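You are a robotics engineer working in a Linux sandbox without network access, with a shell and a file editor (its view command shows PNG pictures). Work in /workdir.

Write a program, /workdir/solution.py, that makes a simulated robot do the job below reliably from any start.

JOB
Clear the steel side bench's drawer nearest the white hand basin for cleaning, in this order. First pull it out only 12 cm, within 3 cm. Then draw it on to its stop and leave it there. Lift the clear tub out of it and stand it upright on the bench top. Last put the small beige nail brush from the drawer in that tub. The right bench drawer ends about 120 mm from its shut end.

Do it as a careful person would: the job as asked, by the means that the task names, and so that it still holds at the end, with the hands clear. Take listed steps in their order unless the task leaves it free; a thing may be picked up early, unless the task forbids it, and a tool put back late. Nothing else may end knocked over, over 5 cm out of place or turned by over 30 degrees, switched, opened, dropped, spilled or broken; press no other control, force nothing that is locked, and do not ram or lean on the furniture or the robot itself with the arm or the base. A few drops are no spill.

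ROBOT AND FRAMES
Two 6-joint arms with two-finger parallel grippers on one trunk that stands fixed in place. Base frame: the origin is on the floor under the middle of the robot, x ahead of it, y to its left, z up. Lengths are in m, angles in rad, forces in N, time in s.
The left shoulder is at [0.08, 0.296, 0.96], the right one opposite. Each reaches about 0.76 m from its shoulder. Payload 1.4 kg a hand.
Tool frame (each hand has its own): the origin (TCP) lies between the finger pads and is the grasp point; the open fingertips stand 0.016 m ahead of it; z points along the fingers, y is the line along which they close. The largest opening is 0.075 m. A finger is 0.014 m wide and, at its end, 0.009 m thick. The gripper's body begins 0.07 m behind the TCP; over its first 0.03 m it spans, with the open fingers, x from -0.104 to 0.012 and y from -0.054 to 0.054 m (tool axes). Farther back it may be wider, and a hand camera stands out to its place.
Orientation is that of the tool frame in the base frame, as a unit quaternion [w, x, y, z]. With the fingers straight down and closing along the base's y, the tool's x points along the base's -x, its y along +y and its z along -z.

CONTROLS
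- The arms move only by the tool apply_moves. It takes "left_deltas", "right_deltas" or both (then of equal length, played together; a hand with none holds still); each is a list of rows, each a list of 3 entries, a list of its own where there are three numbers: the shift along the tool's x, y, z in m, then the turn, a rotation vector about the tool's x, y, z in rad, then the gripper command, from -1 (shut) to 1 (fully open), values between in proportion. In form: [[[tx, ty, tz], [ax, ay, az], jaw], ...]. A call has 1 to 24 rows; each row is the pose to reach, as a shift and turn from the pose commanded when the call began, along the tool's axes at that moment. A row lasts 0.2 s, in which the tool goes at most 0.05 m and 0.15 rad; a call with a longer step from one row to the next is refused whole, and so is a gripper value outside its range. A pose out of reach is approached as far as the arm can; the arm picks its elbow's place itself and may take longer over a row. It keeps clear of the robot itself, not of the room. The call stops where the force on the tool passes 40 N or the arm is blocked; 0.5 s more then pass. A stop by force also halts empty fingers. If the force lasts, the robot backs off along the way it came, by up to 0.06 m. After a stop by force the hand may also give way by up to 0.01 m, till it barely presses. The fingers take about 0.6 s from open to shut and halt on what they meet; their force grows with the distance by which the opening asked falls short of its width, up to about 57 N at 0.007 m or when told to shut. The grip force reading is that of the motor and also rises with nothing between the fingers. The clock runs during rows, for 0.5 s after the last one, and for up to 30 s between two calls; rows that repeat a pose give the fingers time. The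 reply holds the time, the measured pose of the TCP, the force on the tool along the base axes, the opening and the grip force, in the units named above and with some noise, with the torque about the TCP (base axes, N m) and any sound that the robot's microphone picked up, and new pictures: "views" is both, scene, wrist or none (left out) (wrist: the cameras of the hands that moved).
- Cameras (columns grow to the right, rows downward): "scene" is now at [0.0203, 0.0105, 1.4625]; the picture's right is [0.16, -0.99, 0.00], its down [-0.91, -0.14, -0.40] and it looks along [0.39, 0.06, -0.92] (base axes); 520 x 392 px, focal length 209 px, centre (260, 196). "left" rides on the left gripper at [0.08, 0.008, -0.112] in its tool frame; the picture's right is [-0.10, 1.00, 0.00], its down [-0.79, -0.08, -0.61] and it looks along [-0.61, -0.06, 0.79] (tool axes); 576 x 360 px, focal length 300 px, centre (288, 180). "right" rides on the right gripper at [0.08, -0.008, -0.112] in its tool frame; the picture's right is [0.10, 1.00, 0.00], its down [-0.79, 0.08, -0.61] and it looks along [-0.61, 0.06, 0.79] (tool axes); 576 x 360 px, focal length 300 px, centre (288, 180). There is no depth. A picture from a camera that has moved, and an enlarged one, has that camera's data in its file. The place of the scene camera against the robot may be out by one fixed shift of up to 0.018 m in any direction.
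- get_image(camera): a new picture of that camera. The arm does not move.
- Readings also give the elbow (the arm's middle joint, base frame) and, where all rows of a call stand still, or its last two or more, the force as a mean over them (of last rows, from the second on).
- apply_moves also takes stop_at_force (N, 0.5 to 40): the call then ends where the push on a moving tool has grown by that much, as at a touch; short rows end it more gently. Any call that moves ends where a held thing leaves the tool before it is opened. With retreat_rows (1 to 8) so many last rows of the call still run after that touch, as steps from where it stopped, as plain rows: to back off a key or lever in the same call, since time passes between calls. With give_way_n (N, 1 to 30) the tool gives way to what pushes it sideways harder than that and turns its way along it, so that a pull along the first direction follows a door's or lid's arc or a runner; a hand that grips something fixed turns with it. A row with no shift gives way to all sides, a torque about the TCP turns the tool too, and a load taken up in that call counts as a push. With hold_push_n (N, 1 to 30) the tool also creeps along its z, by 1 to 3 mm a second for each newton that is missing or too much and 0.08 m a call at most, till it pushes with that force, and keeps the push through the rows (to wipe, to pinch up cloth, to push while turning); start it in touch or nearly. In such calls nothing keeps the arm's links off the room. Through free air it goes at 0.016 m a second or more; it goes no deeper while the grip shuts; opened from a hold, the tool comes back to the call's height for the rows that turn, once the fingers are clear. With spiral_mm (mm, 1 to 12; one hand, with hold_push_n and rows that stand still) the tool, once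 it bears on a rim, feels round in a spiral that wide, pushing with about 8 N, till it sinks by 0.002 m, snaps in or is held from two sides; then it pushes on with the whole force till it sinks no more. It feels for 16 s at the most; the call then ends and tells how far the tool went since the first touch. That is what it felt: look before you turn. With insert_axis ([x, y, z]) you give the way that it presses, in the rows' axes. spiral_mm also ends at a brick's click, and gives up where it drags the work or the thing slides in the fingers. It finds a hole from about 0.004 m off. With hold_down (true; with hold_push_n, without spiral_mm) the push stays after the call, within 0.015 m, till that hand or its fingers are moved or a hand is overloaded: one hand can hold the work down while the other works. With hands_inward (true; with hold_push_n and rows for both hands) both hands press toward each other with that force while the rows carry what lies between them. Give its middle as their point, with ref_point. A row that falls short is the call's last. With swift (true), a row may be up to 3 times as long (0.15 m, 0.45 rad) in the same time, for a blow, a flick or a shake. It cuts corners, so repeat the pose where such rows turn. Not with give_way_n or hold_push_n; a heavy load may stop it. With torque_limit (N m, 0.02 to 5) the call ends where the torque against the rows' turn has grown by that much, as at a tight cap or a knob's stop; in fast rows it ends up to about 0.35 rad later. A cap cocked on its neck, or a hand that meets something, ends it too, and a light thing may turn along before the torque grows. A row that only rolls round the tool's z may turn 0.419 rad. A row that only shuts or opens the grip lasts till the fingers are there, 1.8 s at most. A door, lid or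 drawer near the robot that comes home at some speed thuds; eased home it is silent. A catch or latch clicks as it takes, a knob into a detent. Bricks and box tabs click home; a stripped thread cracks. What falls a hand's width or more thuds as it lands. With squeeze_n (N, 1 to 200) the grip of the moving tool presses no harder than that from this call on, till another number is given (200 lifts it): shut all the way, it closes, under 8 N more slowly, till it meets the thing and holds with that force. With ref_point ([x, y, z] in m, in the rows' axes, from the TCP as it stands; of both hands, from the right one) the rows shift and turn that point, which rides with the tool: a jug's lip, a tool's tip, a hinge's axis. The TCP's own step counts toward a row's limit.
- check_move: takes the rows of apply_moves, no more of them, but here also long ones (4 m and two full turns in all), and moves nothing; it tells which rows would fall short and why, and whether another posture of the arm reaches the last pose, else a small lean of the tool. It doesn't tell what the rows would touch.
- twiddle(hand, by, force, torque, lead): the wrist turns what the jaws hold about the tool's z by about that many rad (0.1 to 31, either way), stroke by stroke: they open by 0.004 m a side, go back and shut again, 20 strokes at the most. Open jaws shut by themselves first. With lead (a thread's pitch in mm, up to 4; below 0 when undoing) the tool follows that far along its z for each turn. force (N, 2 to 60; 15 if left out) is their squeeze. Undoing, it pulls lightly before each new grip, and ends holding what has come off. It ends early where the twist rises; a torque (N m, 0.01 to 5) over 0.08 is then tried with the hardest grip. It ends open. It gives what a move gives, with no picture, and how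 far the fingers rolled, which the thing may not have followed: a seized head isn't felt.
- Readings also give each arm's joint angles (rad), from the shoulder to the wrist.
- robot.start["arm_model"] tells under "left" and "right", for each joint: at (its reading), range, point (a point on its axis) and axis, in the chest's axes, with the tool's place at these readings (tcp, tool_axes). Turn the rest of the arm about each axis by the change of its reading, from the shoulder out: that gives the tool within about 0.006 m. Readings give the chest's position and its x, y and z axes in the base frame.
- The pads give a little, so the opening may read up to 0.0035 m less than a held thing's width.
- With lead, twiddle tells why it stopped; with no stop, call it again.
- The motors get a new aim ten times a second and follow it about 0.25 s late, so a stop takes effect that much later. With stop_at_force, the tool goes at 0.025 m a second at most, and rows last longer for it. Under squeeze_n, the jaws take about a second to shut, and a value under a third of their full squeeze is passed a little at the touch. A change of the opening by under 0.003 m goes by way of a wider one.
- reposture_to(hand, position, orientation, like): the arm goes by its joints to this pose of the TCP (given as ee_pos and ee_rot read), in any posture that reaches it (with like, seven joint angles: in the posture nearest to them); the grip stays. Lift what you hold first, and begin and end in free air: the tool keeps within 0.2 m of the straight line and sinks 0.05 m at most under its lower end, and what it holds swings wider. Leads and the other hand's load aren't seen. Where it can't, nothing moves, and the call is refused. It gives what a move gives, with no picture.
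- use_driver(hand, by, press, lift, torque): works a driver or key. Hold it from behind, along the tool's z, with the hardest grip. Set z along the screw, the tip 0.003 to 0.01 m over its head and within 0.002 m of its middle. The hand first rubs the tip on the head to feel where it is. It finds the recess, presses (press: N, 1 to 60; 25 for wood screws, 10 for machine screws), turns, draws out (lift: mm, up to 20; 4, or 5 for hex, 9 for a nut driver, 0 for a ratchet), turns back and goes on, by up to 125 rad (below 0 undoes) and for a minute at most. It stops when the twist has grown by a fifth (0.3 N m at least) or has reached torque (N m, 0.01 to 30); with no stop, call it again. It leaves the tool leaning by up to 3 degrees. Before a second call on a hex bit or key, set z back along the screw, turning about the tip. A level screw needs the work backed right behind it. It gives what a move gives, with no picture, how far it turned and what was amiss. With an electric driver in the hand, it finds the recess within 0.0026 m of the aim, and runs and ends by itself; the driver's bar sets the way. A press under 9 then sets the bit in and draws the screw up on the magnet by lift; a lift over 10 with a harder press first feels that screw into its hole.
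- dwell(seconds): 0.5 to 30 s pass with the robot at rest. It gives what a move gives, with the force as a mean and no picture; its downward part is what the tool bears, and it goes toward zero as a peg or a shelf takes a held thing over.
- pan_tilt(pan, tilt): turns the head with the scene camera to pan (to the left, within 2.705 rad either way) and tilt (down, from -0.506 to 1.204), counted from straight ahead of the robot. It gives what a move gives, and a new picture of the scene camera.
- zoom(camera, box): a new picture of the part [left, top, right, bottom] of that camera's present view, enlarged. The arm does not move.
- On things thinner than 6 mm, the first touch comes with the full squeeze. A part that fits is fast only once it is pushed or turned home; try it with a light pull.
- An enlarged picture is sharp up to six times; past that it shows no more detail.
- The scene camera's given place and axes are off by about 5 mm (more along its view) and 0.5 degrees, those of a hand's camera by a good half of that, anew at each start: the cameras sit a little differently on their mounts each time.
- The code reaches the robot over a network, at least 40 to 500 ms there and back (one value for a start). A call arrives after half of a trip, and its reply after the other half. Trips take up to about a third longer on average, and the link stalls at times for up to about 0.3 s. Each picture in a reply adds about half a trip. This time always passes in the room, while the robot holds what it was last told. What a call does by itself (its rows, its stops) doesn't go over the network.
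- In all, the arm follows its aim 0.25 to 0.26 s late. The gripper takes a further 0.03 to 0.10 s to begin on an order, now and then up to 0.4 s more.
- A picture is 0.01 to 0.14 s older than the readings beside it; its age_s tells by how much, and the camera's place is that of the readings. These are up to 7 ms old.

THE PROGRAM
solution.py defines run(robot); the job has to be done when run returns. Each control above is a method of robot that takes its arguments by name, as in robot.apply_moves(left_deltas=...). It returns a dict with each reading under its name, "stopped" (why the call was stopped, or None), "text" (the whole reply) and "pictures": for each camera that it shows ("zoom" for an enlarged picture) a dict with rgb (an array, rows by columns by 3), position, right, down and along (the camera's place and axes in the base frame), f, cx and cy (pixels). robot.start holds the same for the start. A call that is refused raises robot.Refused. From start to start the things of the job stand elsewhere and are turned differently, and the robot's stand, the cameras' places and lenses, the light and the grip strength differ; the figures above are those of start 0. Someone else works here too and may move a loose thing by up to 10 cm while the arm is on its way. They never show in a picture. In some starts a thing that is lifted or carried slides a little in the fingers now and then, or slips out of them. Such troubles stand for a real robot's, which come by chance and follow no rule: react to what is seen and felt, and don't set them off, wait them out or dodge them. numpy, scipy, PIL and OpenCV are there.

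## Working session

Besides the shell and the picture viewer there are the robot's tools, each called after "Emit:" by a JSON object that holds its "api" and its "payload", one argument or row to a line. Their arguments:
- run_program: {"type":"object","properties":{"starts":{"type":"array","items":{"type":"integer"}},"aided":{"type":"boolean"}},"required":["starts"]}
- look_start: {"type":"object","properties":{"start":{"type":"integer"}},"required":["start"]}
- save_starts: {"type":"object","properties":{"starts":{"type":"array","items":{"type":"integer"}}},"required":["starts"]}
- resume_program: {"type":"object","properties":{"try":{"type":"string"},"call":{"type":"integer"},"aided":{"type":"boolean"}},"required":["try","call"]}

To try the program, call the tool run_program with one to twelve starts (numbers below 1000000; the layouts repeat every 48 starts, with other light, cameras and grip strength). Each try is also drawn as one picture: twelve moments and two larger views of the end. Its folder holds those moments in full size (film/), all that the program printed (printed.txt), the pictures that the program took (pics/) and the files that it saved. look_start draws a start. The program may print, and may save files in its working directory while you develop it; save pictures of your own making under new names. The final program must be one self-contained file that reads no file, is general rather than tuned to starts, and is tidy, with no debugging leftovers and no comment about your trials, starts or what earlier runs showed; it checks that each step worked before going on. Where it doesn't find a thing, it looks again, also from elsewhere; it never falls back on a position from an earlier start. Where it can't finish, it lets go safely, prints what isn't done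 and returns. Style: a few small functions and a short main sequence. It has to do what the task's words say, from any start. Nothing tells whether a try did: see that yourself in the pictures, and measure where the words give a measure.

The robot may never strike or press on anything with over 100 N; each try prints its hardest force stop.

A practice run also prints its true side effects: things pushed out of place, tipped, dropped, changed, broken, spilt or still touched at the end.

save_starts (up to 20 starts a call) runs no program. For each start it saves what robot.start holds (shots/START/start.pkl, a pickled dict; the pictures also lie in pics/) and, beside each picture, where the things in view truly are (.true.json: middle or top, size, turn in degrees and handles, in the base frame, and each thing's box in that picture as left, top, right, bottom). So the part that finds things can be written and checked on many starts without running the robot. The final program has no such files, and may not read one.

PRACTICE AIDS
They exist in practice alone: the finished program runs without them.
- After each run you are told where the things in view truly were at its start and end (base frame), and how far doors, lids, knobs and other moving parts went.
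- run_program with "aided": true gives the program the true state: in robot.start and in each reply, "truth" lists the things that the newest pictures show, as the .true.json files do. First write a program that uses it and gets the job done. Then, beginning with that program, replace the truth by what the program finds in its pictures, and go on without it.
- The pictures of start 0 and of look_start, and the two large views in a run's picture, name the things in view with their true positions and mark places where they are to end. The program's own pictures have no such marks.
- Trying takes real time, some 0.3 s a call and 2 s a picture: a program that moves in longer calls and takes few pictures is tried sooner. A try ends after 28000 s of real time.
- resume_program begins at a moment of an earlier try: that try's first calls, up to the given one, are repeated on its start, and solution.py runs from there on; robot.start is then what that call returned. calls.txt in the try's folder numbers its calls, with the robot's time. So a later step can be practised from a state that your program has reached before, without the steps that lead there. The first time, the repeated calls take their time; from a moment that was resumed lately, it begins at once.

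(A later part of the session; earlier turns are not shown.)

Emit:
{"api": "run_program", "payload": {
  "starts": [92,47,64,72,85,91,53,67,69,86,79,98],
  "aided": true
}}

```text
start 92: the program ran to its end; ended at 368 s after 134 calls; force stops 0; side effects: none; picture: runs/026_start92/film.png
truly, at the start (base frame, m): right bench drawer middle [0.929, 0.001, 0.714], slid to 0.0 (shut 0.0, open 0.36); side bench top [0.686, 0.403, 0.86], turned -135.0 degrees; flour scoop middle [0.466, 0.45, 0.887], turned -43.0 degrees; tray of chicken breast middle [0.304, 0.61, 0.884], turned -47.0 degrees; left bench drawer middle [0.354, 0.575, 0.714], slid to 0.0 (shut 0.0, open 0.36); steel pan middle [0.638, 0.28, 0.91], turned -45.0 degrees; middle bench drawer middle [0.641, 0.288, 0.714], slid to 0.0 (shut 0.0, open 0.36)
truly, at the end (base frame, m): right bench drawer middle [0.674, -0.254, 0.714], slid to 0.36 (shut 0.0, open 0.36); clear tub middle [0.771, 0.004, 0.91], turned -123.0 degrees; side bench top [0.686, 0.403, 0.86], turned -135.0 degrees; nail brush middle [0.761, -0.019, 0.882], turned 170.0 degrees; flour scoop middle [0.466, 0.45, 0.887], turned -43.0 degrees; tray of chicken breast middle [0.304, 0.61, 0.884], turned -47.0 degrees; steel pan middle [0.638, 0.28, 0.91], turned -45.0 degrees; left bench drawer middle [0.354, 0.575, 0.714], slid to 0.0 (shut 0.0, open 0.36)
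truly, parts that move: right bench drawer slides from 0 (shut) to 360 (open) mm: 0 at the start, 0 to 360 on the way, 360 at the end; left bench drawer slides from 0 (shut) to 360 (open) mm: 0 at the start, 0 to 0 on the way, 0 at the end; middle bench drawer slides from 0 (shut) to 360 (open) mm: 0 at the start, 0 to 0 on the way, 0 at the end
Done.
END out 0.36 tub [-0.114  0.097  0.86 ] 0 brush [ 0.009 -0.023  0.004]

start 47: the program ran to its end; ended at 393 s after 131 calls; force stops 0; side effects: none; picture: runs/026_start47/film.png
truly, at the start (base frame, m): right bench drawer middle [0.822, 0.178, 0.714], slid to 0.0 (shut 0.0, open 0.36); steel pan middle [0.532, 0.457, 0.91], turned -45.0 degrees; middle bench drawer middle [0.535, 0.465, 0.714], slid to 0.0 (shut 0.0, open 0.36)
truly, at the end (base frame, m): right bench drawer middle [0.568, -0.077, 0.714], slid to 0.36 (shut 0.0, open 0.36); clear tub middle [0.694, 0.185, 0.91], turned 12.0 degrees; side bench top [0.58, 0.58, 0.86], turned -135.0 degrees; nail brush middle [0.69, 0.216, 0.881], turned -153.0 degrees; steel pan middle [0.532, 0.457, 0.91], turned -45.0 degrees; flour scoop middle [0.36, 0.626, 0.887], turned -43.0 degrees; middle bench drawer middle [0.535, 0.465, 0.714], slid to 0.0 (shut 0.0, open 0.36); tray of chicken breast middle [0.198, 0.787, 0.884], turned -47.0 degrees
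truly, parts that move: right bench drawer slides from 0 (shut) to 360 (open) mm: 0 at the start, 0 to 360 on the way, 360 at the end; middle bench drawer slides from 0 (shut) to 360 (open) mm: 0 at the start, 0 to 0 on the way, 0 at the end
Done.
END out 0.36 tub [-0.096  0.12   0.86 ] 0 brush [-0.025  0.019  0.004]

start 64: the program ran to its end; ended at 471 s after 168 calls; force stops 0; side effects: none; picture: runs/026_start64/film.png
truly, at the start (base frame, m): right bench drawer middle [0.822, 0.178, 0.714], slid to 0.0 (shut 0.0, open 0.36); steel pan middle [0.532, 0.457, 0.91], turned -45.0 degrees; middle bench drawer middle [0.535, 0.465, 0.714], slid to 0.0 (shut 0.0, open 0.36)
truly, at the end (base frame, m): right bench drawer middle [0.568, -0.077, 0.714], slid to 0.3599 (shut 0.0, open 0.36); clear tub middle [0.639, 0.18, 0.91], turned 113.0 degrees; side bench top [0.58, 0.58, 0.86], turned -135.0 degrees; nail brush middle [0.646, 0.169, 0.881], turned 12.0 degrees; flour scoop middle [0.36, 0.626, 0.887], turned -43.0 degrees; steel pan middle [0.532, 0.457, 0.91], turned -45.0 degrees; tray of chicken breast middle [0.198, 0.787, 0.884], turned -47.0 degrees; middle bench drawer middle [0.535, 0.465, 0.714], slid to 0.0 (shut 0.0, open 0.36)
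truly, parts that move: right bench drawer slides from 0 (shut) to 360 (open) mm: 0 at the start, 0 to 360 on the way, 359.9 at the end; middle bench drawer slides from 0 (shut) to 360 (open) mm: 0 at the start, 0 to 0 on the way, 0 at the end
Trouble while trying to put the brush in the tub: the left arm was stopped (stopped in row 12 (left hand): the held thing left the tool; the commanded pose is now the measured one)
Trouble while trying to put the brush in the tub: the left arm was stopped (stopped in row 13 (left hand): the held thing left the tool; the commanded pose is now the measured one)
Done.
END out 0.3599 tub [-0.132  0.078  0.86 ] 0 brush [ 0.013 -0.003  0.004]

start 72: the program ran to its end; ended at 284 s after 110 calls; force stops 0; side effects: none; picture: runs/026_start72/film.png
truly, at the start (base frame, m): right bench drawer middle [0.787, 0.142, 0.714], slid to 0.0 (shut 0.0, open 0.36); steel pan middle [0.496, 0.422, 0.91], turned -45.0 degrees; middle bench drawer middle [0.5, 0.429, 0.714], slid to 0.0 (shut 0.0, open 0.36)
truly, at the end (base frame, m): right bench drawer middle [0.533, -0.112, 0.714], slid to 0.36 (shut 0.0, open 0.36); clear tub middle [0.655, 0.148, 0.91], turned -117.0 degrees; side bench top [0.544, 0.544, 0.86], turned -135.0 degrees; nail brush middle [0.671, 0.15, 0.881], turned -138.0 degrees; steel pan middle [0.496, 0.422, 0.91], turned -45.0 degrees; flour scoop middle [0.325, 0.591, 0.887], turned -43.0 degrees; middle bench drawer middle [0.5, 0.429, 0.714], slid to 0.0 (shut 0.0, open 0.36)
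truly, parts that move: right bench drawer slides from 0 (shut) to 360 (open) mm: 0 at the start, 0 to 360 on the way, 360 at the end; middle bench drawer slides from 0 (shut) to 360 (open) mm: 0 at the start, 0 to 0 on the way, 0 at the end; double wall unit light button slides from 0 (shut) to 2 (open) mm: -0 at the start, -0 to -0 on the way, -0 at the end
Done.
END out 0.36 tub [-0.098  0.117  0.86 ] 0 brush [0.01  0.013 0.004]

start 85: the program ran to its end; ended at 308 s after 125 calls; force stops 0; side effects: none; picture: runs/026_start85/film.png
truly, at the start (base frame, m): right bench drawer middle [0.822, 0.178, 0.714], slid to 0.0 (shut 0.0, open 0.36); steel pan middle [0.532, 0.457, 0.91], turned -45.0 degrees; middle bench drawer middle [0.535, 0.465, 0.714], slid to 0.0 (shut 0.0, open 0.36)
truly, at the end (base frame, m): right bench drawer middle [0.569, -0.076, 0.714], slid to 0.3587 (shut 0.0, open 0.36); clear tub middle [0.7, 0.168, 0.91], turned 113.0 degrees; side bench top [0.58, 0.58, 0.86], turned -135.0 degrees; nail brush middle [0.703, 0.177, 0.881], turned 95.0 degrees; flour scoop middle [0.36, 0.626, 0.887], turned -43.0 degrees; steel pan middle [0.532, 0.457, 0.91], turned -45.0 degrees; tray of chicken breast middle [0.198, 0.787, 0.884], turned -47.0 degrees; middle bench drawer middle [0.535, 0.465, 0.714], slid to 0.0 (shut 0.0, open 0.36)
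truly, parts that move: right bench drawer slides from 0 (shut) to 360 (open) mm: 0 at the start, 0 to 360 on the way, 358.7 at the end; middle bench drawer slides from 0 (shut) to 360 (open) mm: 0 at the start, 0 to 0 on the way, 0 at the end
Done.
END out 0.3587 tub [-0.08   0.112  0.86 ] 0 brush [-0.004  0.008  0.   ]

start 91: the program ran to its end; ended at 439 s after 148 calls; force stops 0; side effects: none; picture: runs/026_start91/film.png
truly, at the start (base frame, m): right bench drawer middle [0.822, 0.178, 0.714], slid to 0.0 (shut 0.0, open 0.36); steel pan middle [0.532, 0.457, 0.91], turned -45.0 degrees; middle bench drawer middle [0.535, 0.465, 0.714], slid to 0.0 (shut 0.0, open 0.36)
truly, at the end (base frame, m): right bench drawer middle [0.568, -0.077, 0.714], slid to 0.36 (shut 0.0, open 0.36); clear tub middle [0.679, 0.202, 0.91], turned 66.0 degrees; side bench top [0.58, 0.58, 0.86], turned -135.0 degrees; nail brush middle [0.696, 0.219, 0.881], turned -27.0 degrees; steel pan middle [0.532, 0.457, 0.91], turned -45.0 degrees; flour scoop middle [0.36, 0.626, 0.887], turned -43.0 degrees; tray of chicken breast middle [0.198, 0.787, 0.884], turned -47.0 degrees; middle bench drawer middle [0.535, 0.465, 0.714], slid to 0.0 (shut 0.0, open 0.36)
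truly, parts that move: right bench drawer slides from 0 (shut) to 360 (open) mm: 0 at the start, 0 to 360 on the way, 360 at the end; middle bench drawer slides from 0 (shut) to 360 (open) mm: 0 at the start, 0 to 0 on the way, 0 at the end
Done.
END out 0.36 tub [-0.119  0.122  0.86 ] 0 brush [-0.     0.024  0.004]

start 53: the program ran to its end; ended at 354 s after 145 calls; force stops 0; side effects: none; picture: runs/026_start53/film.png
truly, at the start (base frame, m): right bench drawer middle [0.822, 0.107, 0.714], slid to 0.0 (shut 0.0, open 0.36); steel pan middle [0.532, 0.386, 0.91], turned -45.0 degrees; flour scoop middle [0.36, 0.556, 0.887], turned -43.0 degrees; middle bench drawer middle [0.535, 0.394, 0.714], slid to 0.0 (shut 0.0, open 0.36)
truly, at the end (base frame, m): right bench drawer middle [0.568, -0.148, 0.714], slid to 0.3599 (shut 0.0, open 0.36); clear tub middle [0.683, 0.089, 0.91], turned -33.0 degrees; side bench top [0.58, 0.509, 0.86], turned -135.0 degrees; nail brush middle [0.676, 0.106, 0.882], turned 45.0 degrees; flour scoop middle [0.36, 0.556, 0.887], turned -43.0 degrees; steel pan middle [0.532, 0.386, 0.91], turned -45.0 degrees; middle bench drawer middle [0.535, 0.394, 0.714], slid to 0.0 (shut 0.0, open 0.36); left bench drawer middle [0.248, 0.681, 0.714], slid to 0.0 (shut 0.0, open 0.36)
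truly, parts that move: right bench drawer slides from 0 (shut) to 360 (open) mm: 0 at the start, 0 to 360 on the way, 359.9 at the end; middle bench drawer slides from 0 (shut) to 360 (open) mm: 0 at the start, 0 to 0 on the way, 0 at the end; left bench drawer slides from 0 (shut) to 360 (open) mm: 0 at the start, 0 to 0 on the way, 0 at the end; double wall unit light button slides from 0 (shut) to 2 (open) mm: -0 at the start, -0 to -0 on the way, -0 at the end
Trouble while trying to put the brush in the tub: the fingers missed the brush
Done.
END out 0.3599 tub [-0.086  0.095  0.86 ] 0 brush [-0.017  0.007  0.004]

start 67: the program ran to its end; ended at 251 s after 101 calls; force stops 0; side effects: none; picture: runs/026_start67/film.png
truly, at the start (base frame, m): right bench drawer middle [0.858, 0.072, 0.714], slid to 0.0 (shut 0.0, open 0.36); side bench top [0.615, 0.474, 0.86], turned -135.0 degrees; steel pan middle [0.567, 0.351, 0.91], turned -45.0 degrees; flour scoop middle [0.395, 0.52, 0.887], turned -43.0 degrees; middle bench drawer middle [0.571, 0.359, 0.714], slid to 0.0 (shut 0.0, open 0.36); left bench drawer middle [0.284, 0.646, 0.714], slid to 0.0 (shut 0.0, open 0.36); tray of chicken breast middle [0.233, 0.681, 0.884], turned -47.0 degrees
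truly, at the end (base frame, m): right bench drawer middle [0.603, -0.183, 0.714], slid to 0.36 (shut 0.0, open 0.36); clear tub middle [0.728, 0.064, 0.91], turned -173.0 degrees; side bench top [0.615, 0.474, 0.86], turned -135.0 degrees; nail brush middle [0.741, 0.074, 0.881], turned -135.0 degrees; flour scoop middle [0.395, 0.52, 0.887], turned -43.0 degrees; steel pan middle [0.567, 0.351, 0.91], turned -45.0 degrees; left bench drawer middle [0.284, 0.646, 0.714], slid to 0.0 (shut 0.0, open 0.36); middle bench drawer middle [0.571, 0.359, 0.714], slid to 0.0 (shut 0.0, open 0.36)
truly, parts that move: right bench drawer slides from 0 (shut) to 360 (open) mm: 0 at the start, 0 to 360 on the way, 360 at the end; middle bench drawer slides from 0 (shut) to 360 (open) mm: 0 at the start, 0 to 0 on the way, 0 at the end; left bench drawer slides from 0 (shut) to 360 (open) mm: 0 at the start, 0 to 0 on the way, 0 at the end
Done.
END out 0.36 tub [-0.086  0.109  0.86 ] 0 brush [0.002 0.016 0.004]

start 69: the program ran to its end; ended at 250 s after 102 calls; force stops 0; side effects: none; picture: runs/026_start69/film.png
truly, at the start (base frame, m): right bench drawer middle [0.858, 0.072, 0.714], slid to 0.0 (shut 0.0, open 0.36); steel pan middle [0.567, 0.351, 0.91], turned -45.0 degrees; middle bench drawer middle [0.571, 0.359, 0.714], slid to 0.0 (shut 0.0, open 0.36); left bench drawer middle [0.284, 0.646, 0.714], slid to 0.0 (shut 0.0, open 0.36); tray of chicken breast middle [0.233, 0.681, 0.884], turned -47.0 degrees
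truly, at the end (base frame, m): right bench drawer middle [0.603, -0.183, 0.714], slid to 0.3598 (shut 0.0, open 0.36); clear tub middle [0.735, 0.05, 0.91], turned -140.0 degrees; side bench top [0.615, 0.474, 0.86], turned -135.0 degrees; nail brush middle [0.75, 0.057, 0.881], turned 15.0 degrees; flour scoop middle [0.395, 0.52, 0.887], turned -43.0 degrees; steel pan middle [0.567, 0.351, 0.91], turned -45.0 degrees; left bench drawer middle [0.284, 0.646, 0.714], slid to 0.0 (shut 0.0, open 0.36); middle bench drawer middle [0.571, 0.359, 0.714], slid to 0.0 (shut 0.0, open 0.36)
truly, parts that move: right bench drawer slides from 0 (shut) to 360 (open) mm: 0 at the start, 0 to 360 on the way, 359.8 at the end; middle bench drawer slides from 0 (shut) to 360 (open) mm: 0 at the start, 0 to 0 on the way, 0 at the end; left bench drawer slides from 0 (shut) to 360 (open) mm: 0 at the start, 0 to 0 on the way, 0 at the end; double wall unit light button slides from 0 (shut) to 2 (open) mm: -0 at the start, -0 to -0 on the way, -0 at the end
Trouble while trying to stand the tub on the bench top: the right arm was stopped (stopped in row 2 (right hand): the arm was blocked; the commanded pose is now the measured one)
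Done.
END out 0.3598 tub [-0.071  0.104  0.86 ] 0 brush [0.006 0.016 0.004]

start 86: the program ran to its end; ended at 269 s after 103 calls; force stops 0; side effects: none; picture: runs/026_start86/film.png
truly, at the start (base frame, m): right bench drawer middle [0.787, 0.142, 0.714], slid to 0.0 (shut 0.0, open 0.36); steel pan middle [0.496, 0.422, 0.91], turned -45.0 degrees; middle bench drawer middle [0.5, 0.429, 0.714], slid to 0.0 (shut 0.0, open 0.36)
truly, at the end (base frame, m): right bench drawer middle [0.534, -0.111, 0.714], slid to 0.3586 (shut 0.0, open 0.36); clear tub middle [0.598, 0.135, 0.91], turned -166.0 degrees; side bench top [0.544, 0.544, 0.86], turned -135.0 degrees; nail brush middle [0.563, 0.126, 0.882], turned -93.0 degrees; flour scoop middle [0.325, 0.591, 0.887], turned -43.0 degrees; steel pan middle [0.496, 0.422, 0.91], turned -45.0 degrees; tray of chicken breast middle [0.162, 0.752, 0.884], turned -47.0 degrees; middle bench drawer middle [0.5, 0.429, 0.714], slid to 0.0 (shut 0.0, open 0.36)
truly, parts that move: right bench drawer slides from 0 (shut) to 360 (open) mm: 0 at the start, 0 to 360 on the way, 358.6 at the end; middle bench drawer slides from 0 (shut) to 360 (open) mm: 0 at the start, 0 to 0 on the way, 0 at the end; double wall unit light button slides from 0 (shut) to 2 (open) mm: -0 at the start, -0 to -0 on the way, -0 at the end
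Done.
END out 0.3586 tub [-0.129  0.068  0.86 ] 0 brush [-0.018 -0.031  0.004]

start 79: the program ran to its end; ended at 365 s after 124 calls; force stops 0; side effects: none; picture: runs/026_start79/film.png
truly, at the start (base frame, m): right bench drawer middle [0.787, 0.142, 0.714], slid to 0.0 (shut 0.0, open 0.36); steel pan middle [0.496, 0.422, 0.91], turned -45.0 degrees; middle bench drawer middle [0.5, 0.429, 0.714], slid to 0.0 (shut 0.0, open 0.36)
truly, at the end (base frame, m): right bench drawer middle [0.533, -0.112, 0.714], slid to 0.3599 (shut 0.0, open 0.36); clear tub middle [0.653, 0.139, 0.91], turned -74.0 degrees; side bench top [0.544, 0.544, 0.86], turned -135.0 degrees; nail brush middle [0.64, 0.106, 0.909], turned -150.0 degrees; flour scoop middle [0.325, 0.591, 0.887], turned -43.0 degrees; steel pan middle [0.496, 0.422, 0.91], turned -45.0 degrees; middle bench drawer middle [0.5, 0.429, 0.714], slid to 0.0 (shut 0.0, open 0.36)
truly, parts that move: right bench drawer slides from 0 (shut) to 360 (open) mm: 0 at the start, 0 to 360 on the way, 359.9 at the end; middle bench drawer slides from 0 (shut) to 360 (open) mm: 0 at the start, 0 to 0 on the way, 0 at the end
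Done.
END out 0.3599 tub [-0.093  0.11   0.86 ] 0 brush [ 0.014 -0.033 -0.002]

start 98: the program ran to its end; ended at 265 s after 100 calls; force stops 0; side effects: none; picture: runs/026_start98/film.png
truly, at the start (base frame, m): right bench drawer middle [0.787, 0.213, 0.714], slid to 0.0 (shut 0.0, open 0.36); steel pan middle [0.496, 0.492, 0.91], turned -45.0 degrees; middle bench drawer middle [0.5, 0.5, 0.714], slid to 0.0 (shut 0.0, open 0.36)
truly, at the end (base frame, m): right bench drawer middle [0.533, -0.042, 0.714], slid to 0.36 (shut 0.0, open 0.36); clear tub middle [0.629, 0.208, 0.91], turned 106.0 degrees; side bench top [0.544, 0.615, 0.86], turned -135.0 degrees; nail brush middle [0.64, 0.177, 0.882], turned -179.0 degrees; steel pan middle [0.496, 0.492, 0.91], turned -45.0 degrees; flour scoop middle [0.325, 0.662, 0.887], turned -43.0 degrees; middle bench drawer middle [0.5, 0.5, 0.714], slid to 0.0 (shut 0.0, open 0.36)
truly, parts that move: right bench drawer slides from 0 (shut) to 360 (open) mm: 0 at the start, 0 to 360 on the way, 360 at the end; middle bench drawer slides from 0 (shut) to 360 (open) mm: 0 at the start, 0 to 0 on the way, 0 at the end
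Done.
END out 0.36 tub [-0.108  0.091  0.86 ] 0 brush [ 0.03  -0.014  0.004]
```

```bash
cd /workdir; ls; ls dev src; wc -l src/*.py solution.py; cat dev/build.sh
```

```text
__pycache__
dev
pics
runs
shots
solution.py
src
src_v1
src_v2
src_v3
start0
view
dev:
ba.pkl
ba.py
ba2.py
ba3.py
ba4.py
ba5.py
build.sh
common.py
d.sh
debug.py
drop.py
drop2.py
e1.py
e2.py
e3.py
e4.py
e5.py
ed.py
ev.py
g.py
g2.py
held.py
kn.py
lags.py
land.py
lib0.py
lib1.py
lm.py
ly.pkl
ly.py
ly2.py
ly3.py
ly4.py
ly5.py
ly6.py
lyp.pkl
mont.py
reach.py
regs.py
s.sh
src.py
summ.py
t1.py
t10.py
t11.py
t12.py
t13.py
t14.py
t2.py
t3.py
t4.py
t5.py
t6.py
t7.py
t8.py
t9.py
tips.py
tr.py
tv.py
tv2.py
views.pkl
vp.py
wv.py

src:
a_base.py
b_chain.py
c_find.py
d_arm.py
e_plan.py
f_steps.py
   355 src/a_base.py
    55 src/b_chain.py
   131 src/c_find.py
   271 src/d_arm.py
   233 src/e_plan.py
   239 src/f_steps.py
  1377 solution.py
  2661 total
#!/bin/bash
cd /workdir
if [ "$1" = final ]; then cat src/[a-f]_*.py > solution.py; else cat src/[a-f]_*.py dev/debug.py > solution.py; fi
python3 -m py_compile solution.py && wc -l solution.py
```

```bash
cd /workdir; cp -r src src_v4; python3 dev/kn.py 026 2>&1 | tail -60
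```

```text
026_start85 [116 tub carry_brush.release [-6, -1, 0]]
```

```bash
cd /workdir; cat src/a_base.py src/b_chain.py src/c_find.py
```

```text
"""Open the side bench's right drawer in two pulls, stand its tub on the bench, put its nail brush in the tub.

Places are given in the bench's frame: u along its front to the right, v into it, z up from the floor,
with the origin under the handle of the shut drawer. Every picture is first matched to the bench's
edges, which corrects the camera's pose and, for a hand's camera, the pose that the arm reports.
"""
from collections import namedtuple
from contextlib import suppress

import cv2
import numpy as np
from scipy.spatial.transform import Rotation

U, V, UP = np.eye(3)
RANDOM = np.random.default_rng(0)

TOP, APRON, EDGE, FACE, END = 0.860, 0.820, 0.012, 0.035, 0.239
HANDLE, FLOOR, WALL, PANEL = 0.747, 0.682, 0.785, 0.816
FIRST_PULL, TRAVEL = 0.12, 0.36
TUB = np.array([0.088, 0.081])
TUB_HEIGHT, TUB_CORNER, FLANGE, DRAFT, LYING = 0.100, 0.035, 0.014, 0.010, 1.36
BRUSH = np.array([0.0475, 0.018])
BRUSH_HEIGHT = 0.034


class Failed(Exception):
    """A step that could not be completed."""


def require(condition, complaint):
    if not condition:
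        raise Failed(complaint)


# ---------------------------------------------------------------- geometry

def norm(x):
    return np.linalg.norm(x, axis=-1)


def unit(x):
    return x / np.maximum(norm(x), 1e-9)[..., None]


def dot(a, b):
    return (a * b).sum(-1)


def turn(vector):
    vector = np.asarray(vector, float)
    return Rotation.from_rotvec(vector.reshape(-1, 3)).as_matrix().reshape(vector.shape + (3,))


def turn_of(matrix):
    return Rotation.from_matrix(matrix.reshape(-1, 3, 3)).as_rotvec().reshape(matrix.shape[:-1])


def about(axis, angle):
    return turn(np.multiply.outer(angle, axis))


def apply(matrix, vector):
    return (matrix @ np.asarray(vector)[..., None])[..., 0]


def stack(*columns):
    return np.stack(np.broadcast_arrays(*columns), -1)


def grid(*axes):
    return np.stack(np.meshgrid(*axes, indexing="ij"), -1).reshape(-1, len(axes))


def wrap(angle, period=2 * np.pi):
    return (angle + period / 2) % period - period / 2


class Pose:
    """A place and axes, or a batch of them."""

    def __init__(self, place=(0, 0, 0), axes=np.eye(3)):
        self.place, self.axes = np.asarray(place, float), axes

    def __matmul__(self, other):
        return Pose(self.place + apply(self.axes, other.place), self.axes @ other.axes)

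    def __add__(self, shift):
        return Pose(self.place + shift, self.axes)

    def __getitem__(self, index):
        return Pose(self.place[index], self.axes[index])

    def inverse(self):
        axes = self.axes.swapaxes(-1, -2)
        return Pose(-apply(axes, self.place), axes)

    def back(self, distance):
        return self + -distance * self.axes[..., 2]

    def points(self, local):
        return self.place[..., None, :] + local @ self.axes.swapaxes(-1, -2)

    def offset(self, other):
        """The shift and the turn that lead to the other pose."""
        return other.place - self.place, turn_of(other.axes @ self.axes.swapaxes(-1, -2))

    def moved(self, shift, twist):
        return Pose(self.place + shift, turn(twist) @ self.axes)

    def line(self, other, parts):
        """Poses at these fractions of the straight way to the other pose."""
        shift, twist = np.broadcast_arrays(*self.offset(other))
        return self.moved(np.multiply.outer(parts, shift), np.multiply.outer(parts, twist))


def outline(half, corner, count):
    """Points and outward normals round a rectangle with rounded corners."""
    quarter = [(half[0], y, 0.0) for y in np.linspace(0, half[1] - corner, count)[:-1]]
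    for angle in np.linspace(0, np.pi / 2, count):
        quarter.append((*(half - corner + corner * np.array([np.cos(angle), np.sin(angle)])), angle))
    quarter += [(x, half[1], np.pi / 2) for x in np.linspace(half[0] - corner, 0, count)[1:]]
    x, y, angle = np.array(quarter).T
    flips = grid([1, -1], [1, -1], [0])[:, None]
    return (stack(x, y, 0) * flips).reshape(-1, 3), (stack(np.cos(angle), np.sin(angle), 0) * flips).reshape(-1, 3)


def search(cost, ranges, count=2000):
    """The least cost for parameters within these ranges, and those parameters."""
    low, high = np.array(ranges, float).T
    tried = RANDOM.uniform(low, high, (count, len(low)))
    for spread in (0.15, 0.1, 0.06, 0.035, 0.02, 0.01):
        best = tried[np.argsort(cost(*tried.T))[:25]]
        near = np.repeat(best, count // 100, 0)
        tried = np.r_[best, np.clip(near + RANDOM.normal(size=near.shape) * spread * (high - low), low, high)]
    costs = cost(*tried.T)
    return costs.min(), tried[costs.argmin()]


RIM = outline(TUB, TUB_CORNER, 4)[0] + TUB_HEIGHT * UP
SHELL = np.r_[outline(TUB - FLANGE, 0.028, 4)[0] + TUB_HEIGHT * UP, outline(TUB - FLANGE - DRAFT, 0.028, 4)[0]]


# ---------------------------------------------------------------- pictures and the bench's edges

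class View:
    """A picture with its camera's place and axes."""

    def __init__(self, picture, frame=Pose()):
        self.rgb = np.ascontiguousarray(picture["rgb"])
        self.focal, self.centre = picture["f"], np.array([picture["cx"], picture["cy"]]) - 0.5
        axes = Rotation.from_matrix(stack(picture["right"], picture["down"], picture["along"])).as_matrix()
        self.place, self.axes = (np.array(picture["position"]) - frame.place) @ frame.axes, frame.axes.T @ axes
        self.seen = np.ones(self.rgb.shape[:2], np.uint8)

    def pixel(self, points):
        local = (points - self.place) @ self.axes
        return self.centre + self.focal * local[..., :2] / np.maximum(local[..., 2:], 1e-3)

    def ray(self, pixels):
        flat = (pixels - self.centre) / self.focal
        return unit(stack(flat[..., 0], flat[..., 1], 1.0) @ self.axes.T)

    def hide(self, centres, radii):
        """Marks what lies behind these balls as unseen."""
        depths = (centres - self.place) @ self.axes[:, 2]
        for pixel, radius, depth in zip(self.pixel(centres), radii, depths):
            if depth > 0.03:
                cv2.circle(self.seen, pixel.astype(int).tolist(), int(self.focal * radius / depth), 0, -1)

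    def segments(self, shortest):
        """The rays through both ends of each straight edge, and the edges' lengths in pixels."""
        grey = cv2.createCLAHE(3.0, (4, 4)).apply(cv2.cvtColor(self.rgb, cv2.COLOR_RGB2GRAY))
        found = cv2.createLineSegmentDetector().detect(grey)[0]
        ends = np.zeros((0, 2, 2)) if found is None else found.reshape(-1, 2, 2).astype(float)
        lengths = norm(ends[:, 0] - ends[:, 1])
        column, row = np.clip(ends.mean(1), 0, np.array(grey.shape[::-1]) - 1).astype(int).T
        keep = (lengths > shortest) & (self.seen[row, column] > 0)
        return self.ray(ends[keep]), lengths[keep]

    def plan(self, low, high, z, cell):
        """The picture redrawn on the level plane at z: cell centres, colours, and which cells were seen."""
        u, v = np.meshgrid(np.arange(low[0], high[0], cell), np.arange(low[1], high[1], cell))
        points = stack(u, v, z)
        pixels = self.pixel(points).astype(np.float32)
        blur = 0.4 * cell * self.focal / norm(points.mean((0, 1)) - self.place)
        colours = cv2.remap(cv2.GaussianBlur(self.rgb, (0, 0), max(blur, 0.4)), pixels, None, cv2.INTER_LINEAR)
        return points, colours.astype(np.float32), cv2.remap(self.seen, pixels, None, cv2.INTER_NEAREST) > 0


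def solids(out):
    """The bench and its drawer as boxes: the top, the case, then the drawer's front, floor and two sides."""
    face = FACE - out
    return np.array([[(-2, EDGE, APRON), (END, 0.63, TOP)], [(-2, FACE, 0.653), (-0.2, 0.63, TOP)],
                     [(-0.2, face, 0.663), (0.2, face + 0.011, PANEL)], [(-0.186, face, 0.674), (0.186, 0.63, FLOOR)],
                     [(-0.186, face, 0.674), (-0.178, 0.63, WALL)], [(0.178, face, 0.674), (0.186, 0.63, WALL)]])


def in_sight(eye, points, out):
    """Which points the bench and its drawer do not hide from a place."""
    sight, clear = points - eye + 1e-9, np.ones(points.shape[:-1], bool)
    for low, high in solids(out):
        first, second = (low + 0.002 - eye) / sight, (high - 0.002 - eye) / sight
        enters, leaves = np.minimum(first, second).max(-1), np.maximum(first, second).min(-1)
        clear &= (enters > leaves) | (enters > 1 - 0.004 / norm(sight)) | (leaves < 0)
    return clear


def front_edges(eye, out):
    """The edges of the drawer's front and handle."""
    face, bar = FACE - out, np.array([0, -out, HANDLE])
    edges = [[(-0.2, face, 0.663), (0.2, face, 0.663)]] + [[(u, face, 0.663), (u, face, PANEL)] for u in (-0.199, 0.199)]
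    edges += [[(-0.2, v, PANEL), (0.2, v, PANEL)] for v in (face, face + 0.011) if out > 0.05]
    return edges + [[bar + side - 0.055 * U, bar + side + 0.055 * U]
                    for side in np.outer([-0.005, 0.005], unit(np.cross(U, bar - eye)))]


def visible_edges(eye, out):
    """The parts of the bench's and the drawer's straight edges that show from a place."""
    edges = [[(-0.9, v, z), (END, v, z)] for v, z in ((EDGE, TOP), (EDGE, APRON), (0.033, 0.653))]
    edges += [[(u, v, 0.25), (u, v, z)] for u, v, z in ((END, EDGE, APRON), (0.2, 0.014, APRON), (0.2, 0.054, 0.64))]
    edges += [[(-0.6, FACE, 0.663), (-0.2, FACE, 0.663)], [(-0.205, FACE, 0.663), (-0.205, FACE, PANEL)],
              [(-0.9, 0.041, TOP), (0.208, 0.041, TOP)], [(0.208, 0.041, TOP), (0.208, 0.62, TOP)], [(END, EDGE, TOP), (END, 0.62, TOP)]]
    if out > 0.05:
        back = FACE + 0.016 - out
        edges += [[(side * u, back, z), (side * u, 0.1, z)] for u, z in ((0.183, WALL), (0.178, FLOOR), (0.184, 0.674)) for side in (-1, 1)]
        edges += [[(-0.178, back, z), (0.178, back, z)] for z in (FLOOR, WALL)]
        edges += [[(u, back, FLOOR), (u, back, WALL)] for u in (-0.178, 0.178)]
    lines = np.linspace(*np.array(edges + front_edges(eye, out)).swapaxes(0, 1), 40, axis=1)
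    return np.array([line[shows][[0, -1]] for line, shows in zip(lines, in_sight(eye, lines, out)) if shows.sum() > 5])


def agreement(rays, edges, places, angle, metres):
    """How well each segment lies on each edge, seen from each camera place: (places, edges, segments), 0 to 1."""
    first, last = (unit(edges[:, end] - places[:, None]).astype(np.float32) for end in (0, 1))
    rays = rays.astype(np.float32)
    normals, middles = unit(np.cross(first, last)), rays.mean(1).T
    within = (np.cross(normals, first) @ middles > 0) & (np.cross(last, normals) @ middles > 0)
    off = np.maximum(np.abs(normals @ rays[:, 0].T), np.abs(normals @ rays[:, 1].T))
    slack = angle + metres / norm(np.cross(edges[:, 0] - places.mean(0), unit(edges[:, 1] - edges[:, 0])))
    return within * np.maximum(0, 1 - (off / slack[:, None].astype(np.float32)) ** 2)


def support(rays, lengths, edges, places, angle, metres):
    """How much of the edges the picture shows from each camera place."""
    square = np.abs(unit(np.cross(rays[:, 0], rays[:, 1]))).min(1) < 0.04
    parts = np.array_split(places, 1 + len(places) // 500)
    covered = np.concatenate([agreement(rays[square], edges, part, angle, metres) @ lengths[square] for part in parts])
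    return np.sqrt(covered).sum(1)


def squareness(rays, lengths, turns):
    """How much of the segments runs along the frame's axes after each of these turns of the camera."""
    off = np.abs(unit(np.cross(rays[:, 0], rays[:, 1])) @ turn(-turns))
    off = np.minimum(np.minimum(off[..., 0], off[..., 1]), off[..., 2])
    return np.maximum(0, 1 - (off / 0.025) ** 2) @ lengths


def lever(axes, pivots, point):
    """The shift of a point and the turn that come of small turns about these axes and of a shift."""
    return np.block([[np.cross(axes, point - pivots).T, np.eye(3)], [axes.T, np.zeros((3, 3))]])


class Match:
    """One picture's segments against the edges; the camera's error acts on its pose through a lever matrix."""

    def __init__(self, view, edges, effect):
        self.view, self.edges, self.shift, self.twist = view, edges, effect[:3], effect[3:]
        self.rays, self.lengths = view.segments(25)

    def solve(self, prior, spread):
        """The best error near a prior one: its support in the picture, the error and its covariance."""
        if len(self.rays) < 6:
            return 0.0, prior, spread
        steps = grid(*[np.linspace(-3, 3, 15)] * 3)
        steps = steps[norm(steps) < 3.3]
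        tried = prior + steps @ self._span(self.twist, spread)
        error = tried[squareness(self.rays, self.lengths, tried @ self.twist.T).argmax()]
        for _ in range(4):
            error, left = self._refine(error, prior, spread, [self._directions])
        tried = error + steps @ self._span(self.shift, left)
        error = tried[(self._support(error, tried, 0.0035) - 1.5 * dot(steps, steps)).argmax()]
        for _ in range(5):
            error, left = self._refine(error, prior, spread, [self._directions, self._offsets])
        return self._support(error, error[None], 0.0015)[0], error, left

    @staticmethod
    def _span(effect, spread):
        return np.linalg.solve(np.linalg.cholesky(effect @ spread @ effect.T), effect @ spread)

    def _turned(self, error):
        return self.rays @ turn(self.twist @ error).T

    def _support(self, error, tried, metres):
        places = self.view.place + tried @ self.shift.T
        return support(self._turned(error), self.lengths, self.edges, places, 2 / self.view.focal, metres)

    def _refine(self, error, prior, spread, terms):
        off, slope, weight = (np.concatenate(part) for part in zip(*(term(error) for term in terms)))
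        left = np.linalg.inv(np.linalg.inv(spread) + slope.T @ (slope * weight[:, None]))
        return error - left @ (slope.T @ (weight * off) + np.linalg.solve(spread, error - prior)), left

    def _directions(self, error):
        rays = self._turned(error)
        normals = unit(np.cross(rays[:, 0], rays[:, 1]))
        along = np.eye(3)[np.abs(normals).argmin(1)]
        off = dot(normals, along)
        return off, np.cross(normals, along) @ self.twist, (self.lengths / 0.8 / (1 + (off / 0.008) ** 2)) ** 2

    def _offsets(self, error):
        rays, place = self._turned(error), self.view.place + self.shift @ error
        fit = agreement(rays, self.edges, place[None], 3 / self.view.focal, 0.0025)[0]
        edge, segment = np.nonzero((fit > 0) & (fit == fit.max(0)))
        direction, middle = unit(self.edges[edge, 1] - self.edges[edge, 0]), unit(rays[segment].mean(1))
        normals = np.cross(self.edges[edge, 0] - place, direction)
        sight = middle * (norm(normals) / norm(np.cross(middle, direction)))[:, None]
        normals, share = unit(normals), fit[edge, segment] * self.lengths[segment]
        weight = share / (60 + np.bincount(edge, share, len(self.edges))[edge]) / 0.0015 ** 2
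        return dot(normals, sight), normals @ self.shift + np.cross(sight, normals) @ self.twist, weight


class Correction:
    """Running estimate of a camera's error: small turns about given axes, then a shift."""

    def __init__(self, degrees, metres, drift):
        self.first = np.diag(np.square(np.r_[np.radians(degrees), [metres] * 3]))
        self.drift = drift ** 2 * self.first
        self.error, self.spread = np.zeros(len(self.first)), self.first

    def register(self, view, axes, pivots, out):
        """Moves the view's camera to where the edges fit, and returns how much of them the picture shows."""
        match = Match(view, visible_edges(view.place, out), lever(axes, pivots, view.place))
        held, afresh = match.solve(self.error, self.spread + self.drift), match.solve(0 * self.error, self.first)
        shown, error, spread = afresh if afresh[0] > max(1.15 * held[0], 95) else held
        if shown > 25:
            self.error, self.spread = error, spread
        view.place, view.axes = view.place + match.shift @ self.error, turn(match.twist @ self.error) @ view.axes
        return shown


def bench_in(view):
    """How well the picture shows the bench with its drawer shut, and the bench's frame in the view's frame."""
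    rays, lengths = view.segments(15)
    if len(rays) < 6:
        return 0.0, Pose()
    yaws = np.radians(np.arange(0, 90, 0.5))
    yaw = yaws[squareness(rays, lengths, stack(0, 0, yaws)).argmax()]
    best = 0.0, Pose()
    for axes in about(UP, -yaw + np.arange(4) * np.pi / 2):
        places = grid(np.arange(-1.1, 0.4, 0.008), np.arange(-0.9, -0.25, 0.008), [view.place[2]])
        places = places[unit(HANDLE * UP - places) @ (view.axes[:, 2] @ axes) > 0.7]
        if len(places):
            score = support(rays @ axes, lengths, visible_edges(places.mean(0), 0.0), places, 0.012, 0.0)
            if score.max() > best[0]:
                best = score.max(), Pose(view.place - axes @ places[score.argmax()], axes)
    return best


# ---------------------------------------------------------------- kinematics

class Chain:
    """One arm's six joints, in the bench's frame: a turret, three pitch joints, the wrist's yaw and its roll."""

    def __init__(self, model, chest):
        self.live = [i for i, axis in enumerate(model["axis"]) if any(axis)]
        self.at, self.limits = np.array(model["at"])[self.live], np.array(model["range"])[self.live]
        self.axes = apply(chest.axes, unit(np.array(model["axis"])[self.live]))
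        self.pivots = chest.points(np.array(model["point"])[self.live])
        self.tool = chest @ Pose(model["tcp"], Rotation.from_matrix(np.array(model["tool_axes"]).T).as_matrix())
        side, ahead, fingers = self.axes[1], np.cross(self.axes[1], UP), self.tool.axes[:, 2]
        wrist = self.pivots[5] + self.axes[5] * dot(self.pivots[4] - self.pivots[5], self.axes[5])
        self.wrist = (wrist - self.tool.place) @ self.tool.axes
        self.shoulder = np.array([dot(self.pivots[1] - self.pivots[0], ahead), self.pivots[1, 2]])
        self.links = norm(np.cross(np.diff([*self.pivots[1:4], wrist], axis=0), side))
        self.signs = np.sign([self.axes[0, 2], 1, 1, 1, np.cross(self.axes[4], fingers) @ side, self.axes[5] @ fingers])
        self.zero = self._angles(self.tool.place, self.tool.axes)[0]

    def forward(self, joints):
        """The tool's pose, and each joint's axis and pivot."""
        link, axes, pivots = Pose(), [], []
        for i, (axis, pivot) in enumerate(zip(self.axes, self.pivots)):
            axes.append(link.axes @ axis)
            pivots.append(link.place + link.axes @ pivot)
            step = about(axis, joints[..., i] - self.at[i])
            link = link @ Pose(pivot - step @ pivot, step)
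        return link @ self.tool, np.stack(np.broadcast_arrays(*axes)), np.stack(np.broadcast_arrays(*pivots))

    def inverse(self, pose):
        """The joint angles for a pose, the reach to spare in metres, and points along the arm."""
        angles, spare, bones = self._angles(pose.place, pose.axes)
        middle = self.limits.mean(1)
        return middle + wrap(self.at + self.signs * (angles - self.zero) - middle), spare, bones

    def _angles(self, place, axes):
        upper, fore, hand = self.links
        wrist = place + axes @ self.wrist
        ahead = unit((wrist - self.pivots[0]) * [1, 1, 0])
        side, fingers = np.cross(UP, ahead), axes[..., 2]
        yaw = np.arcsin(np.clip(dot(fingers, side), -1, 1))
        link = unit(fingers - np.sin(yaw)[..., None] * side)
        level = np.cos(yaw)[..., None] * side - np.sin(yaw)[..., None] * link
        shoulder = self.pivots[0] * [1, 1, 0] + self.shoulder[0] * ahead + self.shoulder[1] * UP
        chord = wrist - hand * link - shoulder
        span = norm(chord)
        bend = np.arccos(np.clip((span ** 2 - upper ** 2 - fore ** 2) / (2 * upper * fore), -1, 1))
        lift = np.arctan2(dot(chord, ahead), chord[..., 2]) - np.arctan2(fore * np.sin(bend), upper + fore * np.cos(bend))
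        pitch = np.arctan2(dot(link, ahead), link[..., 2]) - lift - bend
        roll = np.arctan2(dot(axes[..., 0], level), dot(axes[..., 1], level))
        elbow = shoulder + upper * (np.sin(lift)[..., None] * ahead + np.cos(lift)[..., None] * UP)
        bones = np.stack([wrist, *(elbow + part * (shoulder + chord - elbow) for part in (1, 0.75, 0.5, 0.25, 0))], -2)
        return stack(np.arctan2(ahead[..., 1], ahead[..., 0]), lift, bend, pitch, yaw, roll), upper + fore - span, bones


# ---------------------------------------------------------------- finding the things

def edge_layers(image, seen, contrast, blur=1.0):
    """For each cell, the way in which the image brightens, shortened below this contrast, and whether it was seen."""
    seen = cv2.erode(seen.astype(np.float32), np.ones((5, 5)))
    slopes = np.dstack(np.gradient(cv2.GaussianBlur(image, (0, 0), blur))[::-1])
    return np.dstack([slopes * (seen / (contrast + norm(slopes)))[..., None], seen])


def fit_outline(points, layers, contour, normals):
    """Slides and turns a contour over a plan: how well its seen part lies on edges, and its pose there."""
    cell, best = points[0, 1, 0] - points[0, 0, 0], (-1.0, Pose())
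    reach, inset = int(norm(contour).max() / cell) + 2, int(0.8 * norm(contour).min() / cell)
    inner = np.s_[inset:-inset, inset:-inset]
    for axes in about(UP, np.radians(np.arange(0, 180, 3))):
        kernel = np.zeros((2 * reach + 1, 2 * reach + 1, 3), np.float32)
        column, row, _ = (np.rint(contour @ axes.T / cell).astype(int) + reach).T
        np.add.at(kernel, (row, column), (UP - normals @ axes.T) / len(contour))
        along_u, along_v, share = (cv2.filter2D(layers[..., i], -1, kernel[..., i], borderType=cv2.BORDER_CONSTANT) for i in range(3))
        score = ((along_u + along_v) / np.sqrt(np.maximum(share, 0.4)))[inner]
        if score.max() > best[0]:
            best = score.max(), Pose(points[inner].reshape(-1, 3)[score.argmax()], axes)
    return best


def level_plan(view, floor, height):
    """The plan of the open drawer or of the bench top's right part, at a height above its floor."""
    low, high = ((-0.185, -0.315), (0.185, 0.12)) if floor < WALL else ((-0.3, -0.05), (0.26, 0.45))
    points, colours, seen = view.plan(low, high, floor + height, 0.002)
    return points, colours, seen & in_sight(view.place, points, TRAVEL)


def tub_in(view, floor):
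    """The upright tub on this floor, by its pale flange: the score and the pose of its foot."""
    height = TUB_HEIGHT - 0.004
    points, colours, seen = level_plan(view, floor, height)
    outer, normals = outline(TUB, TUB_CORNER, 14)
    layers = edge_layers(np.log(colours.mean(2) + 10), seen, 0.02)
    score, rim = fit_outline(points, layers, np.r_[outer, outer - FLANGE * normals], np.r_[normals, -normals])
    return score, rim + -height * UP


def trace_round(pixels, layers):
    """Lengths round the convex outline of each set of pixels: on edges that brighten inward, seen, and in all."""
    pixels, compass = pixels.astype(np.float32), about(UP, np.arange(24) * np.pi / 12)[:, :2, 0].astype(np.float32)
    corners = np.take_along_axis(pixels, (pixels @ compass.T).argmax(-2)[..., None], -2)
    sides = np.roll(corners, -1, -2) - corners
    right, down, seen = np.mean([cv2.remap(layers, corners + part * sides, None, cv2.INTER_LINEAR).T
                                 for part in (0.1, 0.3, 0.5, 0.7, 0.9)], 0)
    x, y = sides.T
    return np.sum([x * down - y * right, seen * np.hypot(x, y), np.hypot(x, y)], 1)


def tilted_tub_in(views):
    """The tub leaning or lying in the drawer, by the outlines of its flange and body in several pictures: score and pose."""
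    layers = [sum(edge_layers(np.log(view.rgb.mean(2) + 10), view.seen, contrast, blur) * share
                  for contrast, blur, share in ((0.008, 1.5, 0.7), (0.007, 5, 0.3))) for view in views]

    def pose(u, v, heading, roll, tilt):
        axes = about(UP, heading) @ about(U, tilt) @ about(UP, roll - heading * np.cos(tilt))
        return Pose(stack(u, v, FLOOR - (axes[..., 2, :] @ np.r_[RIM, SHELL].T).min(-1)), axes)

    def cost(*values):
        parts = [pose(*values).points(part) for part in (RIM, SHELL)]
        fit, seen, length = sum(trace_round(view.pixel(part), layer) for view, layer in zip(views, layers) for part in parts)
        return 0.04 * (values[-1] < LYING) - fit / np.sqrt(length * np.maximum(seen, 0.4 * length))

    least, values = min((search(cost, [(-0.17, 0.17), (-0.3, 0.05), (-3.3, 3.3), (-0.2, 3.3), tilts], 30000)
                         for tilts in ((0, 0.6), (LYING, LYING))), key=lambda entry: entry[0])
    return -least, pose(*values)


def woodiness(colours, seen):
    """How near each cell's colour is to pale wood, 0 to 1, allowing for the camera's colour cast."""
    balanced = (colours + 5) / np.median(colours[seen] + 5, 0) if seen.any() else colours + 5
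    red, green, blue = np.moveaxis(balanced / balanced.sum(2, keepdims=True), 2, 0)
    return np.clip((red - blue - 0.05) / 0.08, 0, 1) * (green > blue) * (red - green > 0.12 * (red - blue))


def brush_in(view, floor):
    """The brush on this floor, by its wooden back: the score and the pose of its foot."""
    height = BRUSH_HEIGHT - 0.004
    points, colours, seen = level_plan(view, floor, height)
    wood = cv2.GaussianBlur(woodiness(colours, seen).astype(np.float32), (0, 0), 1.0)
    score, back = fit_outline(points, edge_layers(wood, seen, 0.08), *outline(BRUSH, 0.012, 8))
    return score, back + -height * UP


def drawer_in(view):
    """How well the picture shows the front of the drawer standing out, and how far it does."""
    rays, lengths = view.segments(25)
    outs = np.arange(0.052, TRAVEL + 0.02, 0.002)
    fronts = np.array(front_edges(view.place, TRAVEL))
    shown = support(rays, lengths, fronts, view.place - np.outer(TRAVEL - outs, V), 2.5 / view.focal, 0.0)
    return shown.max(), outs[shown.argmax()]


class Clutter:
    """What stands on the bench top: everything there that is not plain steel."""

    CELL, LOW, HIGH, HEIGHT = 0.004, (-0.62, -0.1), (0.36, 0.62), 0.10

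    def __init__(self, view):
        points, colours, seen = view.plan(self.LOW, self.HIGH, TOP, self.CELL)
        smooth = cv2.GaussianBlur(np.log(colours + 10), (0, 0), 1.0)
        rough = np.hypot(*np.gradient(smooth, axis=(0, 1))).max(2) > 0.018
        sheet = (points[..., 1] > 0.056) & (points[..., 0] < 0.19)
        plain = cv2.morphologyEx((sheet & seen & ~rough).astype(np.uint8), cv2.MORPH_OPEN, self._disc(0.02))
        labels = cv2.connectedComponents(plain)[1]
        main = np.bincount(labels[(points[..., 0] > -0.2) & (points[..., 1] < 0.25)], minlength=2)[1:].argmax() + 1
        covered = cv2.morphologyEx((sheet & (labels != main)).astype(np.uint8), cv2.MORPH_OPEN, self._disc(0.008))
        scales = (view.place[2] - TOP) / (view.place[2] - TOP - np.linspace(0, self.HEIGHT, 12))
        tall = cv2.dilate(covered, self._disc(0.03)) & self._scaled(covered, view.place, scales[-1])
        behind = np.max([self._scaled(tall, view.place, 1 / scale) for scale in scales], 0)
        self.taken = tall | (covered & (1 - cv2.dilate(behind, self._disc(0.008))))
        self.room = self.CELL * (cv2.distanceTransform(1 - self.taken, cv2.DIST_L2, 5)
                                 - cv2.distanceTransform(self.taken, cv2.DIST_L2, 5))

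    def _disc(self, radius):
        return cv2.getStructuringElement(cv2.MORPH_ELLIPSE, (2 * round(radius / self.CELL) + 1,) * 2)

    def _scaled(self, mask, eye, scale):
        column, row = (1 - scale) * (eye[:2] - self.LOW) / self.CELL
        return cv2.warpAffine(mask, np.array([[scale, 0, column], [0, scale, row]]), mask.shape[::-1],
                              flags=cv2.INTER_NEAREST | cv2.WARP_INVERSE_MAP)

    def gap(self, points):
        cells = np.clip((points[..., :2] - self.LOW) / self.CELL, 0, np.array(self.room.shape[::-1]) - 1).astype(int)
        return np.maximum(self.room[cells[..., 1], cells[..., 0]], points[..., 2] - TOP - self.HEIGHT - 0.01)
```

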